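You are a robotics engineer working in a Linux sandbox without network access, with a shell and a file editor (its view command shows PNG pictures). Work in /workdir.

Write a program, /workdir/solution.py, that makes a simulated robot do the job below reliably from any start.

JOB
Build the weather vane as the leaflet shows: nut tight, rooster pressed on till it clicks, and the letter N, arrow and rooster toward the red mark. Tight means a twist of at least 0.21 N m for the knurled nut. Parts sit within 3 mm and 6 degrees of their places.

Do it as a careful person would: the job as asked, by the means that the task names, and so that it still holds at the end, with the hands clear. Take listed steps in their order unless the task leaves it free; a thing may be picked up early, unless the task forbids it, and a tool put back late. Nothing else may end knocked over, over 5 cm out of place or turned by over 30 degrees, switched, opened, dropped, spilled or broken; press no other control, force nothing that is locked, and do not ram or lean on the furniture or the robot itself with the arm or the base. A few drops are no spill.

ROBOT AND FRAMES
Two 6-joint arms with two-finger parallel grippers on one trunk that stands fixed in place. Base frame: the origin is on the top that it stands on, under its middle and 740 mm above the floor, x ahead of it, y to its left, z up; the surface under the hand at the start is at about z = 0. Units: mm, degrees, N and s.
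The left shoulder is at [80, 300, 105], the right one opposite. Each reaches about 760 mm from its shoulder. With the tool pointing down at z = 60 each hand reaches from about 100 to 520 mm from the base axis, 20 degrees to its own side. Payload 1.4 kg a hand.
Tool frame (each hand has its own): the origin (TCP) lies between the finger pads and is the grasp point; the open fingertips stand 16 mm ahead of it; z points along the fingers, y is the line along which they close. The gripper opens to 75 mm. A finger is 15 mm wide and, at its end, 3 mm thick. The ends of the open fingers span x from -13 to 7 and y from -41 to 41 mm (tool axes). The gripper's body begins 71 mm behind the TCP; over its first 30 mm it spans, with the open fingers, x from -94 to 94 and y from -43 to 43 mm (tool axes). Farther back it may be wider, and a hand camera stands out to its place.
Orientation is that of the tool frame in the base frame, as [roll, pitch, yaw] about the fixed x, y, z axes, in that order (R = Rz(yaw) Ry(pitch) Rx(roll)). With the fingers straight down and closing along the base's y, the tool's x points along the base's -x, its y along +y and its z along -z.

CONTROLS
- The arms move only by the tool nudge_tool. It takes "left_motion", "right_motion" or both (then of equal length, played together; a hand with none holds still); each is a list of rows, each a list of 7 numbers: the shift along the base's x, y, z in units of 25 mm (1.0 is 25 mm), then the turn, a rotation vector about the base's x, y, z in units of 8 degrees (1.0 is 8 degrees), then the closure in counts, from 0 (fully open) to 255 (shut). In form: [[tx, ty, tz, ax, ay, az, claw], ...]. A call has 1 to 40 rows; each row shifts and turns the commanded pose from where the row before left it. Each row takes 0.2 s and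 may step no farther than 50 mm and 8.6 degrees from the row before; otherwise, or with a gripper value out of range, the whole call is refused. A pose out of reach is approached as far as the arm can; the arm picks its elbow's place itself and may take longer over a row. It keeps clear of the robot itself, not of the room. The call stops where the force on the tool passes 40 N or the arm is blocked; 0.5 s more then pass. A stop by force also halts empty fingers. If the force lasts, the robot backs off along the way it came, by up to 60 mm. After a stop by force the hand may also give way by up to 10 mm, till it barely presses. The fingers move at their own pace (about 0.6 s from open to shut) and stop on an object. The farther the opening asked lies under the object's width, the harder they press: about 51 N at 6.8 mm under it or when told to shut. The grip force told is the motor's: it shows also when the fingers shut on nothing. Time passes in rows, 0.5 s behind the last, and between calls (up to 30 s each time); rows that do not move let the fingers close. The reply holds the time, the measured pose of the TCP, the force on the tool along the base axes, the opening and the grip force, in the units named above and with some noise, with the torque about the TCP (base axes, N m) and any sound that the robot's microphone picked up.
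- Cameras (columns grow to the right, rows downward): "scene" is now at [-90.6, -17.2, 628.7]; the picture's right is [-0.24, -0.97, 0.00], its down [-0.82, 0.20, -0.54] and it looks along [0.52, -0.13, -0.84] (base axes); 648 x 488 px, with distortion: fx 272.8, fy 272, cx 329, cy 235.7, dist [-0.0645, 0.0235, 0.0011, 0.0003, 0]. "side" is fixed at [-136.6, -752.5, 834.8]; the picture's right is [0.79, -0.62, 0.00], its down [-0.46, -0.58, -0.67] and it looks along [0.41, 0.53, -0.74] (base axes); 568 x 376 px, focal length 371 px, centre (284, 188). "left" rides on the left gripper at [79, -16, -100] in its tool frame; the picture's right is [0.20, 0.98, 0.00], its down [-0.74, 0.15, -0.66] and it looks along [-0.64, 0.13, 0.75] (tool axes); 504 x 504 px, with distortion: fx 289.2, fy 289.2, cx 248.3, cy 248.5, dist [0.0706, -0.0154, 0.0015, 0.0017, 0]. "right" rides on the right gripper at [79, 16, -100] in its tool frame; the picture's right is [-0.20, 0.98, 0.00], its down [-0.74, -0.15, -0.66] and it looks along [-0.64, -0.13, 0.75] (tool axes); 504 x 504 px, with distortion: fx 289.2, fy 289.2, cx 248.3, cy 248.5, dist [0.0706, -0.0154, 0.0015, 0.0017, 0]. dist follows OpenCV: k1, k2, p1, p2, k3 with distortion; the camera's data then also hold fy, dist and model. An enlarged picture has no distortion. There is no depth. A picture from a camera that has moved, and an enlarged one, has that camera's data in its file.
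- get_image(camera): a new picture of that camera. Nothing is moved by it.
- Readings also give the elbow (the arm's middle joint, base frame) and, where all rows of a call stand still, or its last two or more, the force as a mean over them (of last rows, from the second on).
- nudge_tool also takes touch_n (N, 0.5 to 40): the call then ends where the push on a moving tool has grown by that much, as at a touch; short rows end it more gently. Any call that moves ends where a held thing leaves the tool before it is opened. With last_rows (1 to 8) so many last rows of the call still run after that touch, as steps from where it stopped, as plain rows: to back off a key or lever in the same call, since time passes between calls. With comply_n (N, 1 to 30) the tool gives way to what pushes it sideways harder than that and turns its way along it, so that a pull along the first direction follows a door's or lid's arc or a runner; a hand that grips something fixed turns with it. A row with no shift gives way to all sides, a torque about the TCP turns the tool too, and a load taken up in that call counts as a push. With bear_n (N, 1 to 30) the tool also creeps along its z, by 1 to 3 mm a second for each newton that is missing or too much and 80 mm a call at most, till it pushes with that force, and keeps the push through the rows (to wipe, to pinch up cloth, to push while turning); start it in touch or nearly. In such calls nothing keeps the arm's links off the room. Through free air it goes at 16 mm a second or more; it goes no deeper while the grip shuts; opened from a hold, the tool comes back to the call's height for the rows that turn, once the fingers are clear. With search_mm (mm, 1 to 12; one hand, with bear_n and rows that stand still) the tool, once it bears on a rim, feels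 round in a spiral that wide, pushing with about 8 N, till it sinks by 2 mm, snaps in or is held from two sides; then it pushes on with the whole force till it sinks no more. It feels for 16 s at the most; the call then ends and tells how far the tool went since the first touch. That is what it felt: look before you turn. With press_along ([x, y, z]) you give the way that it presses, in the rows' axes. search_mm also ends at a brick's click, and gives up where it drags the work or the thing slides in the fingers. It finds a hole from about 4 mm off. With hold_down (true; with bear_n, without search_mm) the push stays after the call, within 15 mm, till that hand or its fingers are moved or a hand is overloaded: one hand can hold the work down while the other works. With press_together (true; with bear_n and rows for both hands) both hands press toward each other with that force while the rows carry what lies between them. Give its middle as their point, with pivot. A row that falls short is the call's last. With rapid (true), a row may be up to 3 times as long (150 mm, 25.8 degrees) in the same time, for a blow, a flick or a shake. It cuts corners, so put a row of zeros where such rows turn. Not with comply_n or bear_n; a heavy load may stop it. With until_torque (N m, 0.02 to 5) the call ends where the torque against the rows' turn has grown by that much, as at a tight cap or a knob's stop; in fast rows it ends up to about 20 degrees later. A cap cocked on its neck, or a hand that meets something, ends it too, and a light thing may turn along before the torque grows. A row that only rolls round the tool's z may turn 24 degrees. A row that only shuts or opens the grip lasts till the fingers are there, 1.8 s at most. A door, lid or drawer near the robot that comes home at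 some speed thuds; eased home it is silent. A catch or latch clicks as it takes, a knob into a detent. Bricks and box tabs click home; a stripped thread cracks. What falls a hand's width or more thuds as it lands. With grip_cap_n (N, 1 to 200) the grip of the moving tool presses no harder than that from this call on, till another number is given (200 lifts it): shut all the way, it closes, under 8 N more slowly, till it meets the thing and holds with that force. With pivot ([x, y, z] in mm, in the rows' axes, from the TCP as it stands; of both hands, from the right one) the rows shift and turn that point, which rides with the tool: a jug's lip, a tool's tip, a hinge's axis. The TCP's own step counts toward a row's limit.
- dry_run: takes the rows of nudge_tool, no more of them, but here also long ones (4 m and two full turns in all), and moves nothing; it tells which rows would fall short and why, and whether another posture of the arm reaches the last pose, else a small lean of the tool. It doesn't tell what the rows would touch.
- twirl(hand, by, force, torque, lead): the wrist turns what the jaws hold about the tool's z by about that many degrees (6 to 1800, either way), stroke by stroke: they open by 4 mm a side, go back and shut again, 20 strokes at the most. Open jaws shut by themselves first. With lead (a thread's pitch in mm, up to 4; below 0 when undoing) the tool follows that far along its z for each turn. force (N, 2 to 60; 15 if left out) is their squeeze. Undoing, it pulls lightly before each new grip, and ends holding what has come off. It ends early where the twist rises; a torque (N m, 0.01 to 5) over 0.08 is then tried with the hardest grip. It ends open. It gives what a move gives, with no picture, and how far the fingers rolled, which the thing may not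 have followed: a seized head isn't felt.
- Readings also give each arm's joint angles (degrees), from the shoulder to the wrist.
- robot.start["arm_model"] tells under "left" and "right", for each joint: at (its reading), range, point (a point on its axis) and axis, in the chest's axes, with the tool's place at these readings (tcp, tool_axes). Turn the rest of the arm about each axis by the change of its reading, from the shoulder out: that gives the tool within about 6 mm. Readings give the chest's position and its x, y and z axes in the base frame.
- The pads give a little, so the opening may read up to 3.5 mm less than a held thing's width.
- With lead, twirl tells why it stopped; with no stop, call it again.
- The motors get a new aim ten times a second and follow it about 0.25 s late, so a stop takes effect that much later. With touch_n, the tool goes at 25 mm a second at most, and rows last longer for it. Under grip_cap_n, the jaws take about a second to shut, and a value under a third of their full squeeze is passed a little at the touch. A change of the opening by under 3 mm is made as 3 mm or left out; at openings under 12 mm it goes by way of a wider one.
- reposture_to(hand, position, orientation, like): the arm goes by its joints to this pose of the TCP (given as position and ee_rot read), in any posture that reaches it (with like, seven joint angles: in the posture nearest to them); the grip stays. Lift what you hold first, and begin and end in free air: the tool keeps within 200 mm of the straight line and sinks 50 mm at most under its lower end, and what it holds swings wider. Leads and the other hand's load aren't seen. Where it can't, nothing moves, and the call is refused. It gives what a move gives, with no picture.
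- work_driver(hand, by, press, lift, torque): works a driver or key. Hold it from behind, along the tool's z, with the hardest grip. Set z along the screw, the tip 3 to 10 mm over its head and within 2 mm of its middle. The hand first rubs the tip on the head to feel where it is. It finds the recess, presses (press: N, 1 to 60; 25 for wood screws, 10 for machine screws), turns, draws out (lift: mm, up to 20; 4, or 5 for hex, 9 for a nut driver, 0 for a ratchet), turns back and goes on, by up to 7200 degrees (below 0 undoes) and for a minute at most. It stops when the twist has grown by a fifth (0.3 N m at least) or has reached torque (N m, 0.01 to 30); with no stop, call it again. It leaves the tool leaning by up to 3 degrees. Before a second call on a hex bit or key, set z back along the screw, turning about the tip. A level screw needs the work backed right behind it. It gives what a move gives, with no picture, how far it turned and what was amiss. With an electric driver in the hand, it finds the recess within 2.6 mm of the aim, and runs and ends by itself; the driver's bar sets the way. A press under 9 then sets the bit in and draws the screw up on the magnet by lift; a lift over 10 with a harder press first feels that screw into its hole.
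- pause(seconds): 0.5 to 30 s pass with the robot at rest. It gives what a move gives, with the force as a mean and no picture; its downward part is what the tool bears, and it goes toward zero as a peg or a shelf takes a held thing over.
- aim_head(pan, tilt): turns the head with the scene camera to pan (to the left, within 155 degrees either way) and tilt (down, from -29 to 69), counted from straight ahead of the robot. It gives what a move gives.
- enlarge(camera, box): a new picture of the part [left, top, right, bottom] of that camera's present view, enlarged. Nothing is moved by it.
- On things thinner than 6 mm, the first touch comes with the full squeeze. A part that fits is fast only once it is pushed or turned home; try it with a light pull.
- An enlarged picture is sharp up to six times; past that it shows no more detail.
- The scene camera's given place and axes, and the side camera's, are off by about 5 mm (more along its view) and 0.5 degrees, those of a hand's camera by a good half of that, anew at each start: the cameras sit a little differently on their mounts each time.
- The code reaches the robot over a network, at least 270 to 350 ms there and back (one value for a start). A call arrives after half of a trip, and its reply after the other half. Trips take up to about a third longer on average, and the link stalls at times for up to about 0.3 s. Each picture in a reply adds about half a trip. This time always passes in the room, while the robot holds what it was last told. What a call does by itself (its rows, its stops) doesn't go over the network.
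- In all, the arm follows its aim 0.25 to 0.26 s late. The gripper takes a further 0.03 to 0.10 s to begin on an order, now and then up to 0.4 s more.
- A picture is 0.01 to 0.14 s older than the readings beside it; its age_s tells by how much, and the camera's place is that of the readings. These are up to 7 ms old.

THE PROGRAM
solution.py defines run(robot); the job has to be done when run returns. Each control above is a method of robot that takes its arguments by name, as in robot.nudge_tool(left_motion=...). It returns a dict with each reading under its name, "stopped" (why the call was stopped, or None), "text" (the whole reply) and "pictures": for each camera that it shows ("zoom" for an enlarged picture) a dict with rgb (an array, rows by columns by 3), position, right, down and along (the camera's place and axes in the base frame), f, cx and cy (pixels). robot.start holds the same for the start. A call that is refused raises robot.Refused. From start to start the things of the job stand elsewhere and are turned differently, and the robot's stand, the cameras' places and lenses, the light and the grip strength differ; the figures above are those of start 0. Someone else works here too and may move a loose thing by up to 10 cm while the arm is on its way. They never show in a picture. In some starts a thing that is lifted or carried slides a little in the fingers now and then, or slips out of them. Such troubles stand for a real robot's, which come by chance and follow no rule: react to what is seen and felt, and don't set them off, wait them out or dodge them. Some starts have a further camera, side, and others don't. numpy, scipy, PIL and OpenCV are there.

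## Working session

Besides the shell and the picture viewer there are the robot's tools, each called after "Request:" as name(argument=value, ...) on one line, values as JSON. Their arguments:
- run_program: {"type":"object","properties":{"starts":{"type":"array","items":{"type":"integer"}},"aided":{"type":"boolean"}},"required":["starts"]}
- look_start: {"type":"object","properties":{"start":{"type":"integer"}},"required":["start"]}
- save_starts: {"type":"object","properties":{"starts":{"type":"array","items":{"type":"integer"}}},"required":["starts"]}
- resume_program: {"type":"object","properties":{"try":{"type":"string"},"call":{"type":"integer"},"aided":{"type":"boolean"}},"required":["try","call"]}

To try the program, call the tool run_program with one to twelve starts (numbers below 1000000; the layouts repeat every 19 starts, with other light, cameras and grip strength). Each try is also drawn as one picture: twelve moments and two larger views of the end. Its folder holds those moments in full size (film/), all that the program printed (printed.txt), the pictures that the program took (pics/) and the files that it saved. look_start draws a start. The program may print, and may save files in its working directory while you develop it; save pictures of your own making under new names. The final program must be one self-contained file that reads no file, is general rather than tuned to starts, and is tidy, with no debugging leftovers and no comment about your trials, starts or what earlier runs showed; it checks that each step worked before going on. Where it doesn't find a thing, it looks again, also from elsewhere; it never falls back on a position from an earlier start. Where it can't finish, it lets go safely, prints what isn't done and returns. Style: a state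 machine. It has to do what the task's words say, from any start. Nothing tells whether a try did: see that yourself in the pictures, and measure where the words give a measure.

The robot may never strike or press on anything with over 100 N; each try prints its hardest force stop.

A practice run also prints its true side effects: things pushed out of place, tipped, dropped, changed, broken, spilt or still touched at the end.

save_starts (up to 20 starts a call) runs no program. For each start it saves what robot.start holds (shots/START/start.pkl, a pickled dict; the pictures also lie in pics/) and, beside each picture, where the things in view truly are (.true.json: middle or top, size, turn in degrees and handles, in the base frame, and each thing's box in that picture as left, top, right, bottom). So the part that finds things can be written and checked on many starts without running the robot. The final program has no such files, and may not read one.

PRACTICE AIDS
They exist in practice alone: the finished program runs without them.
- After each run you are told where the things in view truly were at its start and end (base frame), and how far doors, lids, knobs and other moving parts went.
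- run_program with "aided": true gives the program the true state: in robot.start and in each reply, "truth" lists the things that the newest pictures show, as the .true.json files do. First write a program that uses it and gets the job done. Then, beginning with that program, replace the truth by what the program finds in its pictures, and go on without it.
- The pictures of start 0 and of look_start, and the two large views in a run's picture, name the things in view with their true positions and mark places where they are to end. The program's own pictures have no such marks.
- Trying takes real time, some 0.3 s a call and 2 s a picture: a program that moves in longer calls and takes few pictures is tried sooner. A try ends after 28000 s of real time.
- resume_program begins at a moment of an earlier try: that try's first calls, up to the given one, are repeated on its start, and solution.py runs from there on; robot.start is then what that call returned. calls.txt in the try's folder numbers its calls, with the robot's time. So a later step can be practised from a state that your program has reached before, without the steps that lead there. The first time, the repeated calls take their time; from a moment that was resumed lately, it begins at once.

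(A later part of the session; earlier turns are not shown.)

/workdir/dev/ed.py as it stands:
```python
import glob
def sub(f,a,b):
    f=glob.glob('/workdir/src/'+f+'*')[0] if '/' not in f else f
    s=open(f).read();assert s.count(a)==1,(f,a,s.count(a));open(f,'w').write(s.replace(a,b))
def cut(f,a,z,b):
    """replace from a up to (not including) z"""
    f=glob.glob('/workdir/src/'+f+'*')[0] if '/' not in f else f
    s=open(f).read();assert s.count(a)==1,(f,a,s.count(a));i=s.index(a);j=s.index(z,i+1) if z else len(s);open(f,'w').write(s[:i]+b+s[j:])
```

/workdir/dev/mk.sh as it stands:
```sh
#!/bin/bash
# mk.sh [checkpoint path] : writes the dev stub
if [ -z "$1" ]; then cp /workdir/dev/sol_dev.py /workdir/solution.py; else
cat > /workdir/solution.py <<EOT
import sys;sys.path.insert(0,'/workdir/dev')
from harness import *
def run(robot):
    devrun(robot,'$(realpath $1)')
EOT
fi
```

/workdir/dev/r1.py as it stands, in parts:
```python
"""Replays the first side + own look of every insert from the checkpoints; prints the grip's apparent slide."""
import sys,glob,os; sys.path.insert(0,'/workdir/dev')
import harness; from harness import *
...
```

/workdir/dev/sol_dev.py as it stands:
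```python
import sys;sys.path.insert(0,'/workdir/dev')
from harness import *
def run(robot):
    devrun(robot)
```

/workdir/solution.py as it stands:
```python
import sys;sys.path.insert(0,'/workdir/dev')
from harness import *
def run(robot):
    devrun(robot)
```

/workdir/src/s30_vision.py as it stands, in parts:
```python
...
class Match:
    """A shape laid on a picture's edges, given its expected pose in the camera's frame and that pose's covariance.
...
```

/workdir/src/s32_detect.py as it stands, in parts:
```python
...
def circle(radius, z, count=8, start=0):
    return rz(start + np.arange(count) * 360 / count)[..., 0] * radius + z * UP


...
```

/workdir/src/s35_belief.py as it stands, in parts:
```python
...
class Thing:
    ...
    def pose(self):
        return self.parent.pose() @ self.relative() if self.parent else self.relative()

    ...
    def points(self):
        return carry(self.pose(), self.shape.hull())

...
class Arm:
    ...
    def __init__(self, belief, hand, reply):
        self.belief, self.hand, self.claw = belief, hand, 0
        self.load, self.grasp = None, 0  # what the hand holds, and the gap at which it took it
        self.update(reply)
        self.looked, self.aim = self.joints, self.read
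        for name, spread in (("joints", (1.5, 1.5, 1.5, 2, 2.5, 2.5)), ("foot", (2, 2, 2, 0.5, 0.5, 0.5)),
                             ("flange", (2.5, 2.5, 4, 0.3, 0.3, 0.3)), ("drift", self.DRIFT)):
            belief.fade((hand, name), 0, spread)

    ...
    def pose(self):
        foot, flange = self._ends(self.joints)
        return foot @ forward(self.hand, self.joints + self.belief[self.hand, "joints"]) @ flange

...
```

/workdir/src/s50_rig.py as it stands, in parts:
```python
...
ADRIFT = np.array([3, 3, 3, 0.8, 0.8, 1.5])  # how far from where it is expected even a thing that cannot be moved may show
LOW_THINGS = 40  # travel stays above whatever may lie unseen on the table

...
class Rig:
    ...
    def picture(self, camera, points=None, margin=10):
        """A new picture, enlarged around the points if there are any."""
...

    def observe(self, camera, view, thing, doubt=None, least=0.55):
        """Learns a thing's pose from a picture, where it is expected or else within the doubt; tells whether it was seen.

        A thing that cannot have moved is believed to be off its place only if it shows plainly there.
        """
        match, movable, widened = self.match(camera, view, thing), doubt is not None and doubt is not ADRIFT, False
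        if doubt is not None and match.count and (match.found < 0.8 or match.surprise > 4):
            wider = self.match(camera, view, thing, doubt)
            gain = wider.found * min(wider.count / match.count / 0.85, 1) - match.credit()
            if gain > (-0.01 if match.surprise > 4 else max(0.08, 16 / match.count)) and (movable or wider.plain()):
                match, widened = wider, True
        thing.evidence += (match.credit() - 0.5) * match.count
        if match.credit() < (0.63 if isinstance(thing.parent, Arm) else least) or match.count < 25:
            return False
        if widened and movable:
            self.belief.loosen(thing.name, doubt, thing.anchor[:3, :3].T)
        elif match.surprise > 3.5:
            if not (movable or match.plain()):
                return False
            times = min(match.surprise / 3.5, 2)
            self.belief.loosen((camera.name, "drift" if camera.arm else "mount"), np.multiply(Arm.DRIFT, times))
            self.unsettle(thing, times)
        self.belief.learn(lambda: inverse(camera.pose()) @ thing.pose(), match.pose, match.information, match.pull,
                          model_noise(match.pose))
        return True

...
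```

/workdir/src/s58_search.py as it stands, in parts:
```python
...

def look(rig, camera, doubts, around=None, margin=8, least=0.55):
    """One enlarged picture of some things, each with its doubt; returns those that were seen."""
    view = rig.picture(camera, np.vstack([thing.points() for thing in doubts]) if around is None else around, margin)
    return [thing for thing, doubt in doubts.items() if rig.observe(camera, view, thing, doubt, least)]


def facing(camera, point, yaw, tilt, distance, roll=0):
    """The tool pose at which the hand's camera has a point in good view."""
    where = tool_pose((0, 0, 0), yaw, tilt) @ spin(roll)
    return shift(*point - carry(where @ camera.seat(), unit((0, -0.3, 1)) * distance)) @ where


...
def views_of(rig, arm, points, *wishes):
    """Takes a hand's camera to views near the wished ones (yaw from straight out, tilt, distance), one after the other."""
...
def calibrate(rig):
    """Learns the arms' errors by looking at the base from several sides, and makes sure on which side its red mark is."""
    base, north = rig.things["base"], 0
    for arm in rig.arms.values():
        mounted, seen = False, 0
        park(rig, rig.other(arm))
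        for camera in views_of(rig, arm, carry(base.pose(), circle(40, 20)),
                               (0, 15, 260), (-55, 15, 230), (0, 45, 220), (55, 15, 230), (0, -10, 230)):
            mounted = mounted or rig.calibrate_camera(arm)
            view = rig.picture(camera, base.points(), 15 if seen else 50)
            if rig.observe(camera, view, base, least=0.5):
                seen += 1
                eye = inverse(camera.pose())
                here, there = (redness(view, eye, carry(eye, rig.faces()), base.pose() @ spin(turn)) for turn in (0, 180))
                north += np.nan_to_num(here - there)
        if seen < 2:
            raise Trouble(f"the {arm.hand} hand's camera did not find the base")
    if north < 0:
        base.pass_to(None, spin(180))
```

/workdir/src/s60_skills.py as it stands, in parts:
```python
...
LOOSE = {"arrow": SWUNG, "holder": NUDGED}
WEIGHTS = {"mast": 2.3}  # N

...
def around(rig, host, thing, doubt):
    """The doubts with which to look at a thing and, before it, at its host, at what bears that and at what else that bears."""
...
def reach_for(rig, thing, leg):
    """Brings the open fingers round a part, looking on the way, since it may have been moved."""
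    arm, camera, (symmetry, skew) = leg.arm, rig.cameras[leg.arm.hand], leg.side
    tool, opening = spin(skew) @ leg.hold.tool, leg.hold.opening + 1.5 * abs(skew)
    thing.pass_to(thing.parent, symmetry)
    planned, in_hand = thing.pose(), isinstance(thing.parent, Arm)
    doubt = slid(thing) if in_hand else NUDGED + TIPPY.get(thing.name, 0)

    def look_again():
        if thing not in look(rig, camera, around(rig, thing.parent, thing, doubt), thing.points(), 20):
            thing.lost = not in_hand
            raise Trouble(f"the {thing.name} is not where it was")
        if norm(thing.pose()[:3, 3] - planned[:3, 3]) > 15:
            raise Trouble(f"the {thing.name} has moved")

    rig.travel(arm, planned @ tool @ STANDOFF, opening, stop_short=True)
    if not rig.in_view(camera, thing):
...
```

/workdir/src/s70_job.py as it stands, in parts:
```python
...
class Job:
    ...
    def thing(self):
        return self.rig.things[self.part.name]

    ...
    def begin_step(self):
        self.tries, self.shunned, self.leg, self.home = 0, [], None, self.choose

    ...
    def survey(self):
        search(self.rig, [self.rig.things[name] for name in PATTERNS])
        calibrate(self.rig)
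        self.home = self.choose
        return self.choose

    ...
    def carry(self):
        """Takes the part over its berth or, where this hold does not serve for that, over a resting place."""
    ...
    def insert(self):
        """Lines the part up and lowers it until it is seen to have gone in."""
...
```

```bash
cd /workdir && cat > /tmp/e.py <<'EOF'
import sys; sys.path.insert(0,'/workdir/dev')
from ed import *
sub('s35','("foot", (2, 2, 2, 0.5, 0.5, 0.5))','("foot", (4, 2.5, 3, 0.5, 0.7, 0.5))')
sub('s58','''        for camera in views_of(rig, arm, carry(base.pose(), circle(40, 20)),
                               (0, 15, 260), (-55, 15, 230), (0, 45, 220), (55, 15, 230), (0, -10, 230)):
''','''        wishes = rig.random.normal([(0, 15, 260), (-55, 15, 230), (0, 45, 220), (55, 15, 230), (0, -10, 230)], (4, 2, 6))
        for camera in views_of(rig, arm, carry(base.pose(), circle(40, 20)), *wishes):
''')
sub('s70','''        calibrate(self.rig)
        self.home = self.choose
''','''        calibrate(self.rig)
        self.begin_step()
''')
cut('s58','def look(rig','def facing','''def look(rig, camera, doubts, around=None, margin=8, least=ENOUGH):
    """One enlarged picture of some things, each with its doubt; returns those that were seen, the last with the least score."""
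    view = rig.picture(camera, np.vstack([thing.points() for thing in doubts]) if around is None else around, margin)
    last = list(doubts)[-1]
    return [thing for thing, doubt in doubts.items() if rig.observe(camera, view, thing, doubt, least if thing is last else ENOUGH)]


''')
sub('s50','doubt=None, least=0.55):','doubt=None, least=ENOUGH):')
sub('s50','''LOW_THINGS = 40''','''ENOUGH = 0.55  # the share of a thing's edges that a picture must show
LOW_THINGS = 40''')
sub('s60','''    def look_again():
        if thing not in look(rig, camera, around(rig, thing.parent, thing, doubt), thing.points(), 20):
''','''    least = 0.43 if thing.name in MIRRORING and thing.parent is rig.things["holder"] else ENOUGH

    def look_again():
        if thing not in look(rig, camera, around(rig, thing.parent, thing, doubt), thing.points(), 20, least):
''')
sub('s60','''TIPPY.get(thing.name, 0)

    least =''','''TIPPY.get(thing.name, 0)
    least =''')
sub('s60','''WEIGHTS =''','''MIRRORING = ("mast", "rooster")  # their long, grazing faces take on the look of what is behind them
WEIGHTS =''')
EOF
python3 /tmp/e.py; python3 dev/lint.py; cat dev/lint.py | head -20; grep -n "look(rig" src/s59_hunt.py; awk 'length>130{print FILENAME": "FNR": "length}' src/*.py
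```

```text
undefined set() unused set() lines 3029 long 1
import ast,builtins,glob
src=''.join(open(f).read() for f in sorted(glob.glob('/workdir/src/s*.py')))
t=ast.parse(src);defined=set(dir(builtins));tops=set()
for n in ast.walk(t):
    if isinstance(n,(ast.FunctionDef,ast.ClassDef)): defined.add(n.name);tops.add(n.name)
    elif isinstance(n,ast.arg): defined.add(n.arg)
    elif isinstance(n,ast.Name) and isinstance(n.ctx,ast.Store): defined.add(n.id);tops|={n.id} if n.id.isupper() else set()
    elif isinstance(n,ast.alias): defined.add((n.asname or n.name).split('.')[0])
    elif isinstance(n,ast.ExceptHandler) and n.name: defined.add(n.name)
used={n.id for n in ast.walk(t) if isinstance(n,ast.Name) and isinstance(n.ctx,ast.Load)}|{n.attr for n in ast.walk(t) if isinstance(n,ast.Attribute)}
print('undefined',{n.id for n in ast.walk(t) if isinstance(n,ast.Name)}-defined,'unused',{n for n in tops-used if n[:2]!='__'},'lines',src.count('\n'),'long',sum(len(l)>130 for l in src.split('\n')))
136:        if look(rig, camera, {thing: None}, margin=20) or not rig.in_view(camera, thing):
src/s58_search.py: 23: 132
```

```bash
cd /workdir && cat > /tmp/e.py <<'EOF'
import sys; sys.path.insert(0,'/workdir/dev')
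from ed import *
sub('s58','''    return [thing for thing, doubt in doubts.items() if rig.observe(camera, view, thing, doubt, least if thing is last else ENOUGH)]
''','''    return [thing for thing, doubt in doubts.items()
            if rig.observe(camera, view, thing, doubt, least if thing is last else ENOUGH)]
''')
EOF
python3 /tmp/e.py; python3 dev/lint.py; for s in 148 153 158; do echo "-- $s"; tac runs/050_start$s/log.txt | sed -n '/SEAT --/,$p' | tac | awk '/NUT pull/{b=""} {b=b"\n"$0} /== review nut/{print b; exit}' | grep -E "^#|NUT|HEADING" | cut -c1-140; done
```

```text
undefined set() unused set() lines 3030 long 0
-- 148
NUT pull 0.39 [ 0.03 0.38 136.03] Mz 0.25
#563 t1113.0 r n1 d[0. 0. 0. 0. 0. 0.] c103 -> p[389.5, -3.9, 212.4] F[0.48, -0.51, -0.4] M[0.01, -0.04, 0.04] gap45.1/0 
#564 t1115.3 r n7 d[ -3.4 1. 3.1 0.8 0.8 -38.5] c103 -> p[386.1, -3.4, 215.6] F[0.9, 1.0, 1.3] M[-0.04, 0.03, 0.07] gap45.1/0 
HEADING cross -3.6 call 567
#568 t1120.3 r n1 d[-2. 0.1 -0.2 -0.1 0. 0. ] c103 -> p[384.8, -3.4, 214.0] F[1.0, 1.6, 1.0] M[-0.04, 0.01, 0.08] gap45.1/0 
#569 t1121.3 r n1 d[ 0.4 0.8 2.2 -0. -0.1 -0.1] c103 -> p[384.7, -2.2, 217.0] F[-0.4, -1.7, -0.6] M[0.04, 0.0, 0.02] gap45.1/0 
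#570 t1122.4 r n1 d[ 0.5 -0.4 -0.8 -0.2 0.1 -0.1] c103 -> p[385.5, -3.2, 216.7] F[-0.3, 0.4, 0.1] M[-0.04, 0.07, -0.02] gap45.1/0 
#571 t1124.6 r n1 d[0. 0. 0. 0. 0. 0.] c255 {'grip_cap_n': 30} -> p[385.2, -2.7, 216.7] F[-0.23, -0.33, -0.14] M[-0.03, -0.02, -0.04] gap29.
#572 t1126.6 r n6 d[ 0.4 -0.3 -0.2 -0.1 0. 3.4] c255 -> p[386.0, -3.4, 216.6] F[1.0, 1.2, 0.7] M[0.03, 0.06, -0.03] gap29.8/27 
#573 t1127.9 r n1 d[0. 0. 0. 0. 0. 0.] c103 -> p[385.2, -3.1, 216.3] F[0.77, 0.57, 0.53] M[-0.04, 0.03, -0.01] gap44.6/0 
HEADING cross -1.3 call 576
#577 t1132.3 r n1 d[-0.1 -1. -1.1 0.2 0.3 0. ] c103 -> p[385.6, -3.6, 215.6] F[-1.6, -0.1, -0.2] M[0.0, -0.03, -0.03] gap44.6/0 
#578 t1134.0 r n1 d[0. 0. 0. 0. 0. 0.] c255 {'grip_cap_n': 30} -> p[385.0, -4.2, 214.2] F[0.0, 0.07, 0.86] M[0.08, -0.08, -0.05] gap30.0/26 
#579 t1135.5 r n3 d[ 0.2 -0.1 -0.1 -0. 0. 1.3] c255 -> p[385.2, -4.5, 214.1] F[-1.9, -0.4, 0.1] M[0.08, -0.11, -0.09] gap29.8/26 
#580 t1136.8 r n1 d[0. 0. 0. 0. 0. 0.] c103 -> p[385.7, -4.3, 215.5] F[-1.5, -0.96, -1.43] M[0.02, -0.01, -0.07] gap44.9/0 
HEADING cross -0.4 call 583
#584 t1142.6 r n6 d[-20.1 -17.4 22.7 0. 0. 0. ] c103 -> p[365.8, -21.1, 237.1] F[0.2, 0.7, -1.7] M[0.02, -0.01, 0.02] gap44.9/0 
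-- 153
NUT pull 0.48500000000000004 [ 0.15 0.13 135.36] Mz 0.21
#490 t1002.1 r n1 d[0. 0. 0. 0. 0. 0.] c103 -> p[334.7, -157.2, 211.0] F[0.93, -0.24, 0.55] M[0.02, 0.0, 0.0] gap44.6/0 
#491 t1004.4 r n7 d[ -1.1 4.1 1.8 -0.1 2.4 -35.9] c103 -> p[334.2, -152.8, 212.1] F[0.9, -0.2, -0.1] M[0.01, 0.03, 0.04] gap44.6/0 
HEADING cross -4.2 call 494
#495 t1009.2 r n1 d[-2.2 0.1 1.4 0.1 -0.5 -0. ] c103 -> p[331.3, -152.7, 213.8] F[1.2, 0.8, 1.7] M[-0.01, 0.02, 0.0] gap44.6/0 
#496 t1010.2 r n1 d[ 1.2 0.2 -0.6 -0.2 -0. -0.2] c103 -> p[331.7, -152.4, 212.7] F[0.5, 0.0, 1.9] M[0.01, 0.0, 0.03] gap44.6/0 
#497 t1011.8 r n1 d[0. 0. 0. 0. 0. 0.] c255 {'grip_cap_n': 30} -> p[332.7, -152.0, 212.5] F[0.28, -0.21, 0.2] M[0.0, 0.07, -0.01] gap30.1/31
#498 t1014.0 r n7 d[ 0.2 -0.6 0.1 -0. -0.2 4. ] c255 -> p[333.2, -153.3, 212.7] F[0.6, 1.5, 1.9] M[-0.04, 0.08, -0.04] gap30.1/31 
#499 t1015.2 r n1 d[0. 0. 0. 0. 0. 0.] c103 -> p[333.2, -153.3, 212.6] F[-0.35, 0.64, -0.07] M[-0.01, 0.01, -0.04] gap45.1/0 
HEADING cross -1.1 call 502
#503 t1019.8 r n1 d[-1.1 -0.4 0.9 -0.3 -0. -0. ] c103 -> p[332.6, -152.7, 213.4] F[0.7, 0.8, -1.6] M[0.02, 0.02, 0.01] gap45.1/0 
#504 t1021.4 r n1 d[0. 0. 0. 0. 0. 0.] c255 {'grip_cap_n': 30} -> p[332.0, -153.6, 213.5] F[-0.18, -0.08, 0.07] M[-0.03, -0.03, 0.03] gap29.
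#505 t1023.0 r n4 d[ 0.1 -0.2 0. -0. -0.1 1.5] c255 -> p[332.6, -154.7, 213.6] F[-1.8, 0.7, -0.1] M[-0.03, -0.05, -0.06] gap29.9/31 
#506 t1024.0 r n1 d[0. 0. 0. 0. 0. 0.] c103 -> p[331.7, -153.5, 214.0] F[0.54, -0.16, 0.07] M[0.02, 0.02, 0.02] gap45.1/0 
HEADING cross 0.2 call 509
#510 t1029.6 r n6 d[-21.6 -13.1 24.4 -0. -0. -0. ] c103 -> p[312.2, -167.5, 237.7] F[0.0, 0.9, -1.3] M[0.01, 0.02, -0.03] gap45.1/0 
-- 158
NUT pull 0.41000000000000003 [ 0.23 0.32 136.15] Mz 0.32
#547 t1133.0 r n1 d[0. 0. 0. 0. 0. 0.] c103 -> p[389.7, -205.1, 209.3] F[1.44, -0.82, 0.77] M[0.0, 0.05, 0.04] gap44.3/0 
#548 t1135.8 r n9 d[ -4. 1.4 0.4 -0.4 1.3 -50.9] c103 -> p[386.5, -203.5, 210.0] F[2.5, 0.5, 2.0] M[-0.01, 0.07, 0.04] gap44.3/0 
HEADING cross -4.2 call 551
#552 t1140.6 r n1 d[-0.6 1.2 1.2 -0.3 -0.1 0. ] c103 -> p[385.5, -202.0, 210.5] F[0.7, 0.1, 0.0] M[-0.02, -0.04, 0.01] gap44.3/0 
#553 t1141.8 r n1 d[ 0.6 -0.3 -0.9 -0.3 0.2 0.1] c103 -> p[386.1, -202.7, 210.4] F[0.3, -1.3, -0.5] M[0.02, -0.01, 0.0] gap44.3/0 
#554 t1143.4 r n1 d[0. 0. 0. 0. 0. 0.] c255 {'grip_cap_n': 30} -> p[386.2, -202.8, 210.4] F[-0.47, -0.09, -0.18] M[-0.06, -0.02, 0.0] gap30.
#555 t1145.7 r n7 d[ 0.2 -0.4 -0. 0. 0. 4. ] c255 -> p[386.0, -203.4, 210.5] F[0.3, 0.3, 0.6] M[0.03, -0.07, -0.01] gap29.7/30 
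#556 t1147.0 r n1 d[0. 0. 0. 0. 0. 0.] c103 -> p[386.1, -203.8, 210.4] F[-0.38, 0.0, -0.99] M[0.03, 0.0, -0.04] gap44.8/0 
HEADING cross -0.9 call 559
#560 t1152.6 r n1 d[0. 0. 0. 0. 0. 0.] c255 {'grip_cap_n': 30} -> p[386.1, -203.2, 210.5] F[-0.04, -0.22, -0.18] M[0.06, 0.01, 0.02] gap30.0
#561 t1154.1 r n3 d[ 0.2 -1.3 0.1 0. -0. 0.6] c255 -> p[386.2, -204.3, 210.7] F[-0.3, 1.6, 0.1] M[0.01, -0.09, -0.07] gap30.0/29 
#562 t1155.4 r n1 d[0. 0. 0. 0. 0. 0.] c103 -> p[386.3, -204.6, 210.6] F[0.07, 0.93, -0.09] M[-0.01, 0.03, -0.03] gap44.8/0 
HEADING cross -0.4 call 565
#566 t1161.3 r n6 d[-20.1 -6.2 28. -0. 0. -0. ] c103 -> p[366.6, -210.9, 236.9] F[1.0, 0.1, -0.6] M[-0.02, 0.0, -0.02] gap44.8/0 
```

```bash
cd /workdir && rm -rf runs/048_*/ov runs/04[0-7]_*/pics runs/04[0-6]_*/m runs/04[0-6]_*/ov; rm -rf src_bak6 src_bak7; cp -r src src_bak10; dev/mk.sh
du -sh runs
```

```text
10G	runs
```

Request:
run_program(starts=[160,161,162,163,164,165,166,167,168,169,170,171])

```text
start 160: the program ran to its end; ended at 1372 s after 691 calls; force stops 0; side effects: none; picture: runs/051_start160/film.png
truly, at the start (base frame, mm): vane mast middle [366.0, 111.0, 115.0], turned -84.0 degrees; spacer sleeve middle [389.0, -513.0, 13.0], turned -149.0 degrees; large copper ball middle [171.0, -436.0, 25.0], turned 154.0 degrees; compass cross middle [452.0, -281.0, 12.0], turned -39.0 degrees; north letter middle [265.0, 211.0, 41.0], turned -84.0 degrees; east letter middle [278.0, 92.0, 41.0], turned -84.0 degrees; south letter middle [258.0, 270.0, 41.0], turned -84.0 degrees; west letter middle [271.0, 151.0, 41.0], turned -84.0 degrees; small copper ball middle [154.0, -322.0, 16.0], turned 61.0 degrees; vane arrow middle [315.0, 12.0, 23.0],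 turned -176.0 degrees; knurled nut middle [253.0, -275.0, 7.0], turned -66.0 degrees; copper rooster middle [351.0, 250.0, 70.0], turned -84.0 degrees; letter holder middle [313.0, 186.0, 22.0], turned -84.0 degrees; arrow stand middle [500.0, 170.0, 16.0], turned -90.0 degrees; weather vane leaflet middle [698.0, -452.0, 133.0], turned -90.0 degrees; porch watering can middle [740.0, 300.0, 151.0], turned -85.0 degrees
truly, at the end (base frame, mm): vane mast middle [390.0, -100.0, 128.0], turned -178.0 degrees; spacer sleeve middle [390.0, -101.0, 73.0], turned -85.0 degrees; large copper ball middle [391.0, -100.0, 111.0], turned 172.0 degrees; compass cross middle [390.0, -100.0, 148.0], turned -1.0 degrees; north letter middle [388.0, -185.0, 169.0], turned -91.0 degrees; east letter middle [305.0, -98.0, 169.0], turned -1.0 degrees; south letter middle [392.0, -15.0, 169.0], turned -91.0 degrees; west letter middle [475.0, -102.0, 169.0], turned 179.0 degrees; small copper ball middle [390.0, -100.0, 176.0], turned 57.0 degrees; vane arrow middle [390.0, -107.0, 229.0], turned -90.0 degrees; knurled nut middle [390.0, -100.0, 199.0], turned -22.0 degrees; copper rooster middle [390.0, -91.0, 296.0], turned -90.0 degrees; letter holder middle [311.0, 186.0, 22.0], turned -84.0 degrees
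base -90.4 calls 691 real 3219

start 161: the program ran to its end; ended at 1338 s after 635 calls; force stops 0; side effects: none; picture: runs/051_start161/film.png
truly, at the start (base frame, mm): vane mast middle [366.0, 63.0, 115.0], turned -77.0 degrees; spacer sleeve middle [275.0, -77.0, 13.0], turned -78.0 degrees; large copper ball middle [307.0, -560.0, 25.0], turned -151.0 degrees; compass cross middle [288.0, -260.0, 12.0], turned 33.0 degrees; north letter middle [253.0, 149.0, 41.0], turned -77.0 degrees; east letter middle [281.0, 32.0, 41.0], turned -77.0 degrees; south letter middle [239.0, 207.0, 41.0], turned -77.0 degrees; west letter middle [267.0, 90.0, 41.0], turned -77.0 degrees; small copper ball middle [461.0, -396.0, 16.0], turned -63.0 degrees; vane arrow middle [491.0, 136.0, 23.0], turned 109.0 degrees; knurled nut middle [261.0, -434.0, 7.0], turned -79.0 degrees; copper rooster middle [334.0, 198.0, 70.0], turned -77.0 degrees; letter holder middle [304.0, 130.0, 22.0], turned -77.0 degrees; weather vane leaflet middle [670.0, -293.0, 133.0], turned -104.0 degrees; arrow stand middle [543.0, 85.0, 16.0], turned -71.0 degrees; porch watering can middle [740.0, 300.0, 151.0], turned -85.0 degrees
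truly, at the end (base frame, mm): vane mast middle [390.0, -100.0, 128.0], turned -88.0 degrees; spacer sleeve middle [390.0, -100.0, 73.0], turned -86.0 degrees; large copper ball middle [390.0, -100.0, 111.0], turned -81.0 degrees; compass cross middle [390.0, -100.0, 148.0], turned 90.0 degrees; north letter middle [390.0, -185.0, 169.0], turned -90.0 degrees; east letter middle [305.0, -100.0, 169.0], turned 0.0 degrees; south letter middle [390.0, -15.0, 169.0], turned -90.0 degrees; west letter middle [475.0, -100.0, 169.0], turned -180.0 degrees; small copper ball middle [390.0, -100.0, 176.0], turned -19.0 degrees; vane arrow middle [390.0, -107.0, 229.0], turned -89.0 degrees; knurled nut middle [390.0, -100.0, 199.0], turned -6.0 degrees; copper rooster middle [390.0, -91.0, 296.0], turned -89.0 degrees; letter holder middle [304.0, 130.0, 22.0], turned -76.0 degrees
base -90.3 calls 635 real 3157

start 162: the program ran to its end; ended at 1305 s after 635 calls; force stops 0; side effects: none; picture: runs/051_start162/film.png
truly, at the start (base frame, mm): vane mast middle [392.0, 77.0, 115.0], turned -86.0 degrees; spacer sleeve middle [239.0, -69.0, 13.0], turned 88.0 degrees; large copper ball middle [498.0, -200.0, 25.0], turned 162.0 degrees; compass cross middle [292.0, -429.0, 12.0], turned -57.0 degrees; north letter middle [294.0, 180.0, 41.0], turned -86.0 degrees; east letter middle [303.0, 60.0, 41.0], turned -86.0 degrees; south letter middle [289.0, 240.0, 41.0], turned -86.0 degrees; west letter middle [299.0, 120.0, 41.0], turned -86.0 degrees; small copper ball middle [540.0, -286.0, 16.0], turned -19.0 degrees; vane arrow middle [517.0, 5.0, 23.0], turned 65.0 degrees; knurled nut middle [386.0, -255.0, 7.0], turned 118.0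 degrees; copper rooster middle [382.0, 216.0, 70.0], turned -86.0 degrees; letter holder middle [341.0, 154.0, 22.0], turned -86.0 degrees; arrow stand middle [500.0, 170.0, 16.0], turned -90.0 degrees; weather vane leaflet middle [718.0, -416.0, 133.0], turned -88.0 degrees; porch watering can middle [740.0, 300.0, 151.0], turned -85.0 degrees
truly, at the end (base frame, mm): vane mast middle [390.0, -100.0, 128.0], turned -90.0 degrees; spacer sleeve middle [390.0, -100.0, 73.0], turned 44.0 degrees; large copper ball middle [390.0, -100.0, 111.0], turned 138.0 degrees; compass cross middle [390.0, -100.0, 148.0], turned 0.0 degrees; north letter middle [390.0, -185.0, 169.0], turned -90.0 degrees; east letter middle [305.0, -100.0, 169.0], turned 0.0 degrees; south letter middle [389.0, -15.0, 169.0], turned -90.0 degrees; west letter middle [475.0, -100.0, 169.0], turned 180.0 degrees; small copper ball middle [389.0, -100.0, 176.0], turned 11.0 degrees; vane arrow middle [390.0, -106.0, 229.0], turned -89.0 degrees; knurled nut middle [390.0, -100.0, 199.0], turned 71.0 degrees; copper rooster middle [390.0, -91.0, 296.0], turned -88.0 degrees; letter holder middle [341.0, 154.0, 22.0], turned -85.0 degrees
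base -89.8 calls 635 real 3124

start 163: the program ran to its end; ended at 1505 s after 759 calls; force stops 0; side effects: none; picture: runs/051_start163/film.png
truly, at the start (base frame, mm): vane mast middle [297.0, 73.0, 115.0], turned -105.0 degrees; spacer sleeve middle [271.0, -612.0, 13.0], turned -115.0 degrees; large copper ball middle [171.0, -98.0, 25.0], turned 140.0 degrees; compass cross middle [426.0, -312.0, 12.0], turned -7.0 degrees; north letter middle [239.0, 203.0, 41.0], turned -105.0 degrees; east letter middle [208.0, 87.0, 41.0], turned -105.0 degrees; south letter middle [255.0, 261.0, 41.0], turned -105.0 degrees; west letter middle [223.0, 145.0, 41.0], turned -105.0 degrees; small copper ball middle [86.0, -610.0, 16.0], turned 69.0 degrees; vane arrow middle [518.0, -20.0, 23.0], turned -72.0 degrees; knurled nut middle [141.0, -405.0, 7.0], turned 32.0 degrees; copper rooster middle [334.0, 207.0, 70.0], turned -105.0 degrees; letter holder middle [275.0, 162.0, 22.0], turned -105.0 degrees; weather vane leaflet middle [663.0, -424.0, 133.0], turned -89.0 degrees; arrow stand middle [465.0, 25.0, 16.0], turned -68.0 degrees; porch watering can middle [690.0, 250.0, 151.0], turned -85.0 degrees
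truly, at the end (base frame, mm): vane mast middle [340.0, -150.0, 128.0], turned -180.0 degrees; spacer sleeve middle [340.0, -150.0, 73.0], turned -10.0 degrees; large copper ball middle [339.0, -150.0, 111.0], turned 161.0 degrees; compass cross middle [340.0, -150.0, 148.0], turned 0.0 degrees; north letter middle [339.0, -234.0, 169.0], turned -90.0 degrees; east letter middle [255.0, -149.0, 169.0], turned 0.0 degrees; south letter middle [341.0, -65.0, 169.0], turned -90.0 degrees; west letter middle [425.0, -150.0, 169.0], turned 180.0 degrees; small copper ball middle [340.0, -150.0, 176.0], turned -171.0 degrees; vane arrow middle [340.0, -157.0, 229.0], turned -90.0 degrees; knurled nut middle [340.0, -150.0, 199.0], turned -105.0 degrees; copper rooster middle [341.0, -141.0, 296.0], turned -90.0 degrees; letter holder middle [275.0, 163.0, 22.0], turned -105.0 degrees
base -90.2 calls 759 real 3457

start 164: the program ran to its end; ended at 307 s after 165 calls; force stops 0; side effects: none; picture: runs/051_start164/film.png
truly, at the start (base frame, mm): vane mast middle [376.0, 272.0, 115.0], turned -71.0 degrees; spacer sleeve middle [167.0, 19.0, 13.0], turned -162.0 degrees; large copper ball middle [257.0, -216.0, 25.0], turned -55.0 degrees; compass cross middle [469.0, -113.0, 12.0], turned -16.0 degrees; north letter middle [255.0, 346.0, 41.0], turned -71.0 degrees; east letter middle [294.0, 233.0, 41.0], turned -71.0 degrees; south letter middle [235.0, 403.0, 41.0], turned -71.0 degrees; west letter middle [275.0, 289.0, 41.0], turned -71.0 degrees; small copper ball middle [228.0, -450.0, 16.0], turned 43.0 degrees; vane arrow middle [273.0, 109.0, 24.0], turned -171.0 degrees; knurled nut middle [376.0, -351.0, 7.0], turned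 106.0 degrees; copper rooster middle [331.0, 403.0, 70.0], turned -71.0 degrees; letter holder middle [307.0, 333.0, 22.0], turned -71.0 degrees; arrow stand middle [500.0, 320.0, 16.0], turned -90.0 degrees; weather vane leaflet middle [698.0, -220.0, 133.0], turned -90.0 degrees; porch watering can middle [740.0, 450.0, 151.0], turned -85.0 degrees
truly, at the end (base frame, mm): vane mast middle [376.0, 272.0, 115.0], turned -71.0 degrees; spacer sleeve middle [167.0, 19.0, 13.0], turned -162.0 degrees; large copper ball middle [257.0, -216.0, 25.0], turned -55.0 degrees; compass cross middle [469.0, -113.0, 12.0], turned -16.0 degrees; north letter middle [255.0, 346.0, 41.0], turned -71.0 degrees; east letter middle [294.0, 233.0, 41.0], turned -71.0 degrees; south letter middle [235.0, 403.0, 41.0], turned -71.0 degrees; west letter middle [275.0, 289.0, 41.0], turned -71.0 degrees; small copper ball middle [228.0, -450.0, 16.0], turned 43.0 degrees; vane arrow middle [273.0, 109.0, 24.0], turned -171.0 degrees; knurled nut middle [376.0, -351.0, 7.0], turned 106.0 degrees; copper rooster middle [331.0, 403.0, 70.0], turned -71.0 degrees; letter holder middle [307.0, 333.0, 22.0], turned -71.0 degrees
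Traceback (most recent call last):
  File "/workdir/dev/harness.py", line 70, in g
    try: nxt=f(self)
             ~^^^^^^
  File "/workdir/src/s70_job.py", line 72, in survey
    search(self.rig, [self.rig.things[name] for name in PATTERNS])
    ~~~~~~^^^^^^^^^^^^^^^^^^^^^^^^^^^^^^^^^^^^^^^^^^^^^^^^^^^^^^^^
  File "/workdir/src/s58_search.py", line 130, in search
    raise Trouble("nowhere to be seen: " + ", ".join(missing))
lib.Trouble: nowhere to be seen: arrow

During handling of the above exception, another exception occurred:

Traceback (most recent call last):
  File "/workdir/dev/harness.py", line 131, in devrun
    try: job.run(getattr(job,name))
         ~~~~~~~^^^^^^^^^^^^^^^^^^^
  File "/workdir/src/s70_job.py", line 22, in run
    state = state()
  File "/workdir/dev/harness.py", line 75, in g
    if 'nowhere' in repr(e) or self.tries>12: raise RuntimeError('abort: '+repr(e))
                                              ^^^^^^^^^^^^^^^^^^^^^^^^^^^^^^^^^^^^^
RuntimeError: abort: Trouble('nowhere to be seen: arrow')

base -89.9 calls 165 real 497

start 165: the program ran to its end; ended at 1514 s after 759 calls; force stops 0; side effects: none; picture: runs/051_start165/film.png
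truly, at the start (base frame, mm): vane mast middle [388.0, 126.0, 115.0], turned -81.0 degrees; spacer sleeve middle [307.0, -465.0, 13.0], turned -149.0 degrees; large copper ball middle [433.0, -286.0, 25.0], turned -65.0 degrees; compass cross middle [183.0, -98.0, 12.0], turned -19.0 degrees; north letter middle [282.0, 220.0, 41.0], turned -81.0 degrees; east letter middle [301.0, 102.0, 41.0], turned -81.0 degrees; south letter middle [272.0, 279.0, 41.0], turned -81.0 degrees; west letter middle [291.0, 161.0, 41.0], turned -81.0 degrees; small copper ball middle [251.0, -287.0, 16.0], turned 75.0 degrees; vane arrow middle [506.0, -12.0, 23.0], turned 103.0 degrees; knurled nut middle [399.0, -424.0, 7.0], turned -104.0 degrees; copper rooster middle [366.0, 263.0, 70.0], turned -81.0 degrees; letter holder middle [331.0, 198.0, 22.0], turned -81.0 degrees; arrow stand middle [500.0, 170.0, 16.0], turned -90.0 degrees; weather vane leaflet middle [669.0, -374.0, 133.0], turned -85.0 degrees; porch watering can middle [740.0, 300.0, 151.0], turned -85.0 degrees
truly, at the end (base frame, mm): vane mast middle [390.0, -100.0, 128.0], turned -178.0 degrees; spacer sleeve middle [390.0, -100.0, 73.0], turned -82.0 degrees; large copper ball middle [390.0, -100.0, 111.0], turned -21.0 degrees; compass cross middle [390.0, -100.0, 148.0], turned -90.0 degrees; north letter middle [389.0, -185.0, 169.0], turned -90.0 degrees; east letter middle [305.0, -99.0, 169.0], turned 0.0 degrees; south letter middle [391.0, -15.0, 169.0], turned -90.0 degrees; west letter middle [475.0, -101.0, 169.0], turned 180.0 degrees; small copper ball middle [390.0, -100.0, 176.0], turned 58.0 degrees; vane arrow middle [390.0, -106.0, 229.0], turned -89.0 degrees; knurled nut middle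 [390.0, -100.0, 199.0], turned -75.0 degrees; copper rooster middle [389.0, -91.0, 296.0], turned -89.0 degrees; letter holder middle [328.0, 198.0, 22.0], turned -81.0 degrees
carry: the cross slipped out of the fingers
base -89.6 calls 759 real 3447

start 166: the program ran to its end; ended at 1356 s after 676 calls; force stops 0; side effects: none; picture: runs/051_start166/film.png
truly, at the start (base frame, mm): vane mast middle [351.0, 228.0, 115.0], turned -98.0 degrees; spacer sleeve middle [192.0, -322.0, 13.0], turned 118.0 degrees; large copper ball middle [246.0, -30.0, 25.0], turned 71.0 degrees; compass cross middle [475.0, -335.0, 12.0], turned -13.0 degrees; north letter middle [276.0, 349.0, 41.0], turned -98.0 degrees; east letter middle [260.0, 230.0, 41.0], turned -98.0 degrees; south letter middle [284.0, 408.0, 41.0], turned -98.0 degrees; west letter middle [268.0, 289.0, 41.0], turned -98.0 degrees; small copper ball middle [93.0, -85.0, 16.0], turned -118.0 degrees; vane arrow middle [517.0, 82.0, 26.0], turned -148.0 degrees; knurled nut middle [320.0, -363.0, 7.0], turned 169.0 degrees; copper rooster middle [369.0, 366.0, 70.0], turned -98.0 degrees; letter holder middle [317.0, 313.0, 22.0], turned -98.0 degrees; arrow stand middle [523.0, 218.0, 16.0], turned -110.0 degrees; weather vane leaflet middle [705.0, -299.0, 133.0], turned -88.0 degrees; porch watering can middle [740.0, 400.0, 151.0], turned -85.0 degrees
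truly, at the end (base frame, mm): vane mast middle [390.0, 0.0, 128.0], turned -178.0 degrees; spacer sleeve middle [389.0, 0.0, 73.0], turned 165.0 degrees; large copper ball middle [390.0, 0.0, 111.0], turned 62.0 degrees; compass cross middle [390.0, 0.0, 148.0], turned 0.0 degrees; north letter middle [389.0, -85.0, 169.0], turned -90.0 degrees; east letter middle [305.0, 1.0, 169.0], turned 0.0 degrees; south letter middle [390.0, 85.0, 169.0], turned -90.0 degrees; west letter middle [475.0, -1.0, 169.0], turned 179.0 degrees; small copper ball middle [390.0, 0.0, 176.0], turned 151.0 degrees; vane arrow middle [390.0, -7.0, 229.0], turned -90.0 degrees; knurled nut middle [390.0, 0.0, 199.0], turned -146.0 degrees; copper rooster middle [390.0, 9.0, 296.0], turned -90.0 degrees; letter holder middle [316.0, 313.0, 22.0], turned -98.0 degrees
base -89.7 calls 676 real 3246

start 167: the program ran to its end; ended at 1433 s after 735 calls; force stops 0; side effects: none; picture: runs/051_start167/film.png
truly, at the start (base frame, mm): vane mast middle [397.0, 248.0, 115.0], turned -72.0 degrees; spacer sleeve middle [343.0, 101.0, 13.0], turned -144.0 degrees; large copper ball middle [242.0, -236.0, 25.0], turned 110.0 degrees; compass cross middle [428.0, -298.0, 12.0], turned 137.0 degrees; north letter middle [277.0, 325.0, 41.0], turned -72.0 degrees; east letter middle [314.0, 211.0, 41.0], turned -72.0 degrees; south letter middle [259.0, 382.0, 41.0], turned -72.0 degrees; west letter middle [296.0, 268.0, 41.0], turned -72.0 degrees; small copper ball middle [268.0, -25.0, 16.0], turned -177.0 degrees; vane arrow middle [567.0, 174.0, 23.0], turned -66.0 degrees; knurled nut middle [133.0, -211.0, 7.0], turned -100.0 degrees; copper rooster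 middle [354.0, 381.0, 70.0], turned -72.0 degrees; letter holder middle [329.0, 310.0, 22.0], turned -72.0 degrees; arrow stand middle [519.0, 223.0, 16.0], turned -85.0 degrees; weather vane leaflet middle [699.0, -235.0, 133.0], turned -91.0 degrees; porch watering can middle [740.0, 400.0, 151.0], turned -85.0 degrees
truly, at the end (base frame, mm): vane mast middle [390.0, 0.0, 128.0], turned -90.0 degrees; spacer sleeve middle [390.0, 0.0, 73.0], turned -123.0 degrees; large copper ball middle [389.0, 0.0, 111.0], turned 126.0 degrees; compass cross middle [390.0, 0.0, 148.0], turned 179.0 degrees; north letter middle [389.0, -85.0, 169.0], turned -91.0 degrees; east letter middle [305.0, 1.0, 169.0], turned -1.0 degrees; south letter middle [390.0, 85.0, 169.0], turned -91.0 degrees; west letter middle [475.0, -1.0, 169.0], turned -1.0 degrees; small copper ball middle [390.0, 0.0, 176.0], turned -164.0 degrees; vane arrow middle [390.0, -6.0, 229.0], turned -89.0 degrees; knurled nut middle [390.0, 0.0, 199.0], turned 19.0 degrees; copper rooster middle [389.0, 10.0, 296.0], turned -89.0 degrees; letter holder middle [329.0, 310.0, 22.0], turned -72.0 degrees
base -90.2 calls 735 real 3414

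start 168: the program ran to its end; ended at 1392 s after 655 calls; force stops 0; side effects: none; picture: runs/051_start168/film.png
truly, at the start (base frame, mm): vane mast middle [349.0, 200.0, 115.0], turned -93.0 degrees; spacer sleeve middle [305.0, -415.0, 13.0], turned -43.0 degrees; large copper ball middle [120.0, -147.0, 25.0], turned 143.0 degrees; compass cross middle [420.0, -196.0, 12.0], turned 99.0 degrees; north letter middle [265.0, 315.0, 41.0], turned -93.0 degrees; east letter middle [258.0, 195.0, 41.0], turned -93.0 degrees; south letter middle [269.0, 375.0, 41.0], turned -93.0 degrees; west letter middle [262.0, 255.0, 41.0], turned -93.0 degrees; small copper ball middle [260.0, -157.0, 16.0], turned 95.0 degrees; vane arrow middle [567.0, 275.0, 23.0], turned 101.0 degrees; knurled nut middle [423.0, -382.0, 7.0], turned 37.0 degrees; copper rooster middle [357.0, 339.0, 70.0], turned -93.0 degrees; letter holder middle [308.0, 282.0, 22.0], turned -93.0 degrees; arrow stand middle [543.0, 198.0, 16.0], turned -97.0 degrees; weather vane leaflet middle [679.0, -288.0, 133.0], turned -90.0 degrees; porch watering can middle [740.0, 400.0, 151.0], turned -85.0 degrees
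truly, at the end (base frame, mm): vane mast middle [390.0, 0.0, 128.0], turned -180.0 degrees; spacer sleeve middle [390.0, -1.0, 73.0], turned 39.0 degrees; large copper ball middle [390.0, 0.0, 111.0], turned -166.0 degrees; compass cross middle [390.0, 0.0, 148.0], turned 90.0 degrees; north letter middle [390.0, -85.0, 169.0], turned -90.0 degrees; east letter middle [305.0, 0.0, 169.0], turned 0.0 degrees; south letter middle [390.0, 84.0, 169.0], turned -90.0 degrees; west letter middle [475.0, 0.0, 169.0], turned 180.0 degrees; small copper ball middle [390.0, 0.0, 176.0], turned 109.0 degrees; vane arrow middle [391.0, -7.0, 229.0], turned -90.0 degrees; knurled nut middle [390.0, 0.0, 199.0], turned 77.0 degrees; copper rooster middle [391.0, 9.0, 296.0], turned -90.0 degrees; letter holder middle [308.0, 283.0, 22.0], turned -93.0 degrees
pick: there is no clear way for the left arm
base -90.1 calls 655 real 3308

start 169: the program ran to its end; ended at 1759 s after 920 calls; force stops 0; side effects: none; picture: runs/051_start169/film.png
truly, at the start (base frame, mm): vane mast middle [336.0, 105.0, 115.0], turned -100.0 degrees; spacer sleeve middle [533.0, -64.0, 13.0], turned 166.0 degrees; large copper ball middle [199.0, -526.0, 25.0], turned 113.0 degrees; compass cross middle [447.0, -284.0, 12.0], turned 86.0 degrees; north letter middle [267.0, 229.0, 41.0], turned -100.0 degrees; east letter middle [245.0, 111.0, 41.0], turned -100.0 degrees; south letter middle [278.0, 288.0, 41.0], turned -100.0 degrees; west letter middle [256.0, 170.0, 41.0], turned -100.0 degrees; small copper ball middle [361.0, -468.0, 16.0], turned -70.0 degrees; vane arrow middle [532.0, 167.0, 24.0], turned -92.0 degrees; knurled nut middle [430.0,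 -422.0, 7.0], turned 24.0 degrees; copper rooster middle [361.0, 242.0, 70.0], turned -100.0 degrees; letter holder middle [306.0, 192.0, 22.0], turned -100.0 degrees; arrow stand middle [498.0, 96.0, 16.0], turned -70.0 degrees; weather vane leaflet middle [697.0, -420.0, 133.0], turned -95.0 degrees; porch watering can middle [740.0, 300.0, 151.0], turned -85.0 degrees
truly, at the end (base frame, mm): vane mast middle [390.0, -100.0, 128.0], turned -179.0 degrees; spacer sleeve middle [390.0, -99.0, 73.0], turned 138.0 degrees; large copper ball middle [390.0, -100.0, 111.0], turned -132.0 degrees; compass cross middle [390.0, -100.0, 148.0], turned 90.0 degrees; north letter middle [390.0, -185.0, 169.0], turned -90.0 degrees; east letter middle [305.0, -100.0, 169.0], turned 0.0 degrees; south letter middle [390.0, -15.0, 169.0], turned -90.0 degrees; west letter middle [475.0, -100.0, 169.0], turned -180.0 degrees; small copper ball middle [390.0, -100.0, 176.0], turned -6.0 degrees; vane arrow middle [391.0, -107.0, 229.0], turned -90.0 degrees; knurled nut middle [390.0, -100.0, 199.0], turned 52.0 degrees; copper rooster middle [391.0, -91.0, 296.0], turned -90.0 degrees; letter holder middle [307.0, 192.0, 22.0], turned -100.0 degrees
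pick: the N slipped out of the fingers
carry: the N slipped out of the fingers
base -90.2 calls 920 real 3995

start 170: the program ran to its end; ended at 1454 s after 739 calls; force stops 0; side effects: none; picture: runs/051_start170/film.png
truly, at the start (base frame, mm): vane mast middle [273.0, 5.0, 115.0], turned -117.0 degrees; spacer sleeve middle [529.0, -118.0, 13.0], turned -41.0 degrees; large copper ball middle [282.0, -243.0, 25.0], turned 118.0 degrees; compass cross middle [457.0, -420.0, 12.0], turned 110.0 degrees; north letter middle [242.0, 144.0, 41.0], turned -117.0 degrees; east letter middle [188.0, 37.0, 41.0], turned -117.0 degrees; south letter middle [269.0, 197.0, 41.0], turned -117.0 degrees; west letter middle [215.0, 91.0, 41.0], turned -117.0 degrees; small copper ball middle [137.0, -525.0, 16.0], turned -39.0 degrees; vane arrow middle [588.0, 49.0, 23.0], turned -96.0 degrees; knurled nut middle [98.0, -460.0, 7.0], turned 101.0 degrees; copper rooster middle [336.0, 129.0, 70.0], turned -117.0 degrees; letter holder middle [269.0, 97.0, 22.0], turned -117.0 degrees; arrow stand middle [500.0, 70.0, 16.0], turned -90.0 degrees; weather vane leaflet middle [707.0, -441.0, 133.0], turned -92.0 degrees; porch watering can middle [740.0, 200.0, 151.0], turned -85.0 degrees
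truly, at the end (base frame, mm): vane mast middle [390.0, -200.0, 128.0], turned 180.0 degrees; spacer sleeve middle [391.0, -201.0, 73.0], turned -11.0 degrees; large copper ball middle [390.0, -201.0, 111.0], turned 149.0 degrees; compass cross middle [390.0, -201.0, 148.0], turned 90.0 degrees; north letter middle [391.0, -286.0, 169.0], turned -90.0 degrees; east letter middle [305.0, -201.0, 169.0], turned 0.0 degrees; south letter middle [389.0, -115.0, 169.0], turned -90.0 degrees; west letter middle [475.0, -200.0, 169.0], turned -179.0 degrees; small copper ball middle [390.0, -201.0, 176.0], turned 63.0 degrees; vane arrow middle [390.0, -207.0, 229.0], turned -90.0 degrees; knurled nut middle [390.0, -200.0, 199.0], turned -155.0 degrees; copper rooster middle [390.0, -191.0, 296.0], turned -90.0 degrees
base -90.2 calls 739 real 3367

start 171: the program ran to its end; ended at 1474 s after 765 calls; force stops 0; side effects: none; picture: runs/051_start171/film.png
truly, at the start (base frame, mm): vane mast middle [314.0, 95.0, 115.0], turned -99.0 degrees; spacer sleeve middle [161.0, 5.0, 13.0], turned 146.0 degrees; large copper ball middle [164.0, -115.0, 25.0], turned 89.0 degrees; compass cross middle [379.0, -433.0, 12.0], turned -101.0 degrees; north letter middle [242.0, 217.0, 41.0], turned -99.0 degrees; east letter middle [224.0, 99.0, 41.0], turned -99.0 degrees; south letter middle [251.0, 276.0, 41.0], turned -99.0 degrees; west letter middle [233.0, 158.0, 41.0], turned -99.0 degrees; small copper ball middle [157.0, -261.0, 16.0], turned 141.0 degrees; vane arrow middle [534.0, 23.0, 23.0], turned 82.0 degrees; knurled nut middle [52.0, -500.0, 7.0], turned 145.0 degrees; copper rooster middle [335.0, 232.0, 70.0], turned -99.0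 degrees; arrow stand middle [450.0, 170.0, 16.0], turned -90.0 degrees; letter holder middle [282.0, 181.0, 22.0], turned -99.0 degrees; weather vane leaflet middle [632.0, -455.0, 133.0], turned -96.0 degrees; porch watering can middle [690.0, 300.0, 151.0], turned -85.0 degrees
truly, at the end (base frame, mm): vane mast middle [340.0, -100.0, 128.0], turned -178.0 degrees; spacer sleeve middle [340.0, -100.0, 73.0], turned 147.0 degrees; large copper ball middle [340.0, -101.0, 111.0], turned 108.0 degrees; compass cross middle [340.0, -100.0, 148.0], turned -92.0 degrees; north letter middle [337.0, -185.0, 169.0], turned -92.0 degrees; east letter middle [255.0, -97.0, 169.0], turned -2.0 degrees; south letter middle [343.0, -16.0, 169.0], turned -92.0 degrees; west letter middle [425.0, -103.0, 169.0], turned 178.0 degrees; small copper ball middle [340.0, -100.0, 176.0], turned -152.0 degrees; vane arrow middle [340.0, -106.0, 229.0], turned -90.0 degrees; knurled nut middle [340.0, -100.0, 199.0], turned -153.0 degrees; copper rooster middle [340.0, -91.0, 296.0], turned -90.0 degrees; letter holder middle [281.0, 181.0, 22.0], turned -99.0 degrees; weather vane leaflet middle [632.0, -455.0, 133.0], turned -96.0 degrees
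carry: the nut slipped out of the fingers
base -89.8 calls 765 real 3556
```

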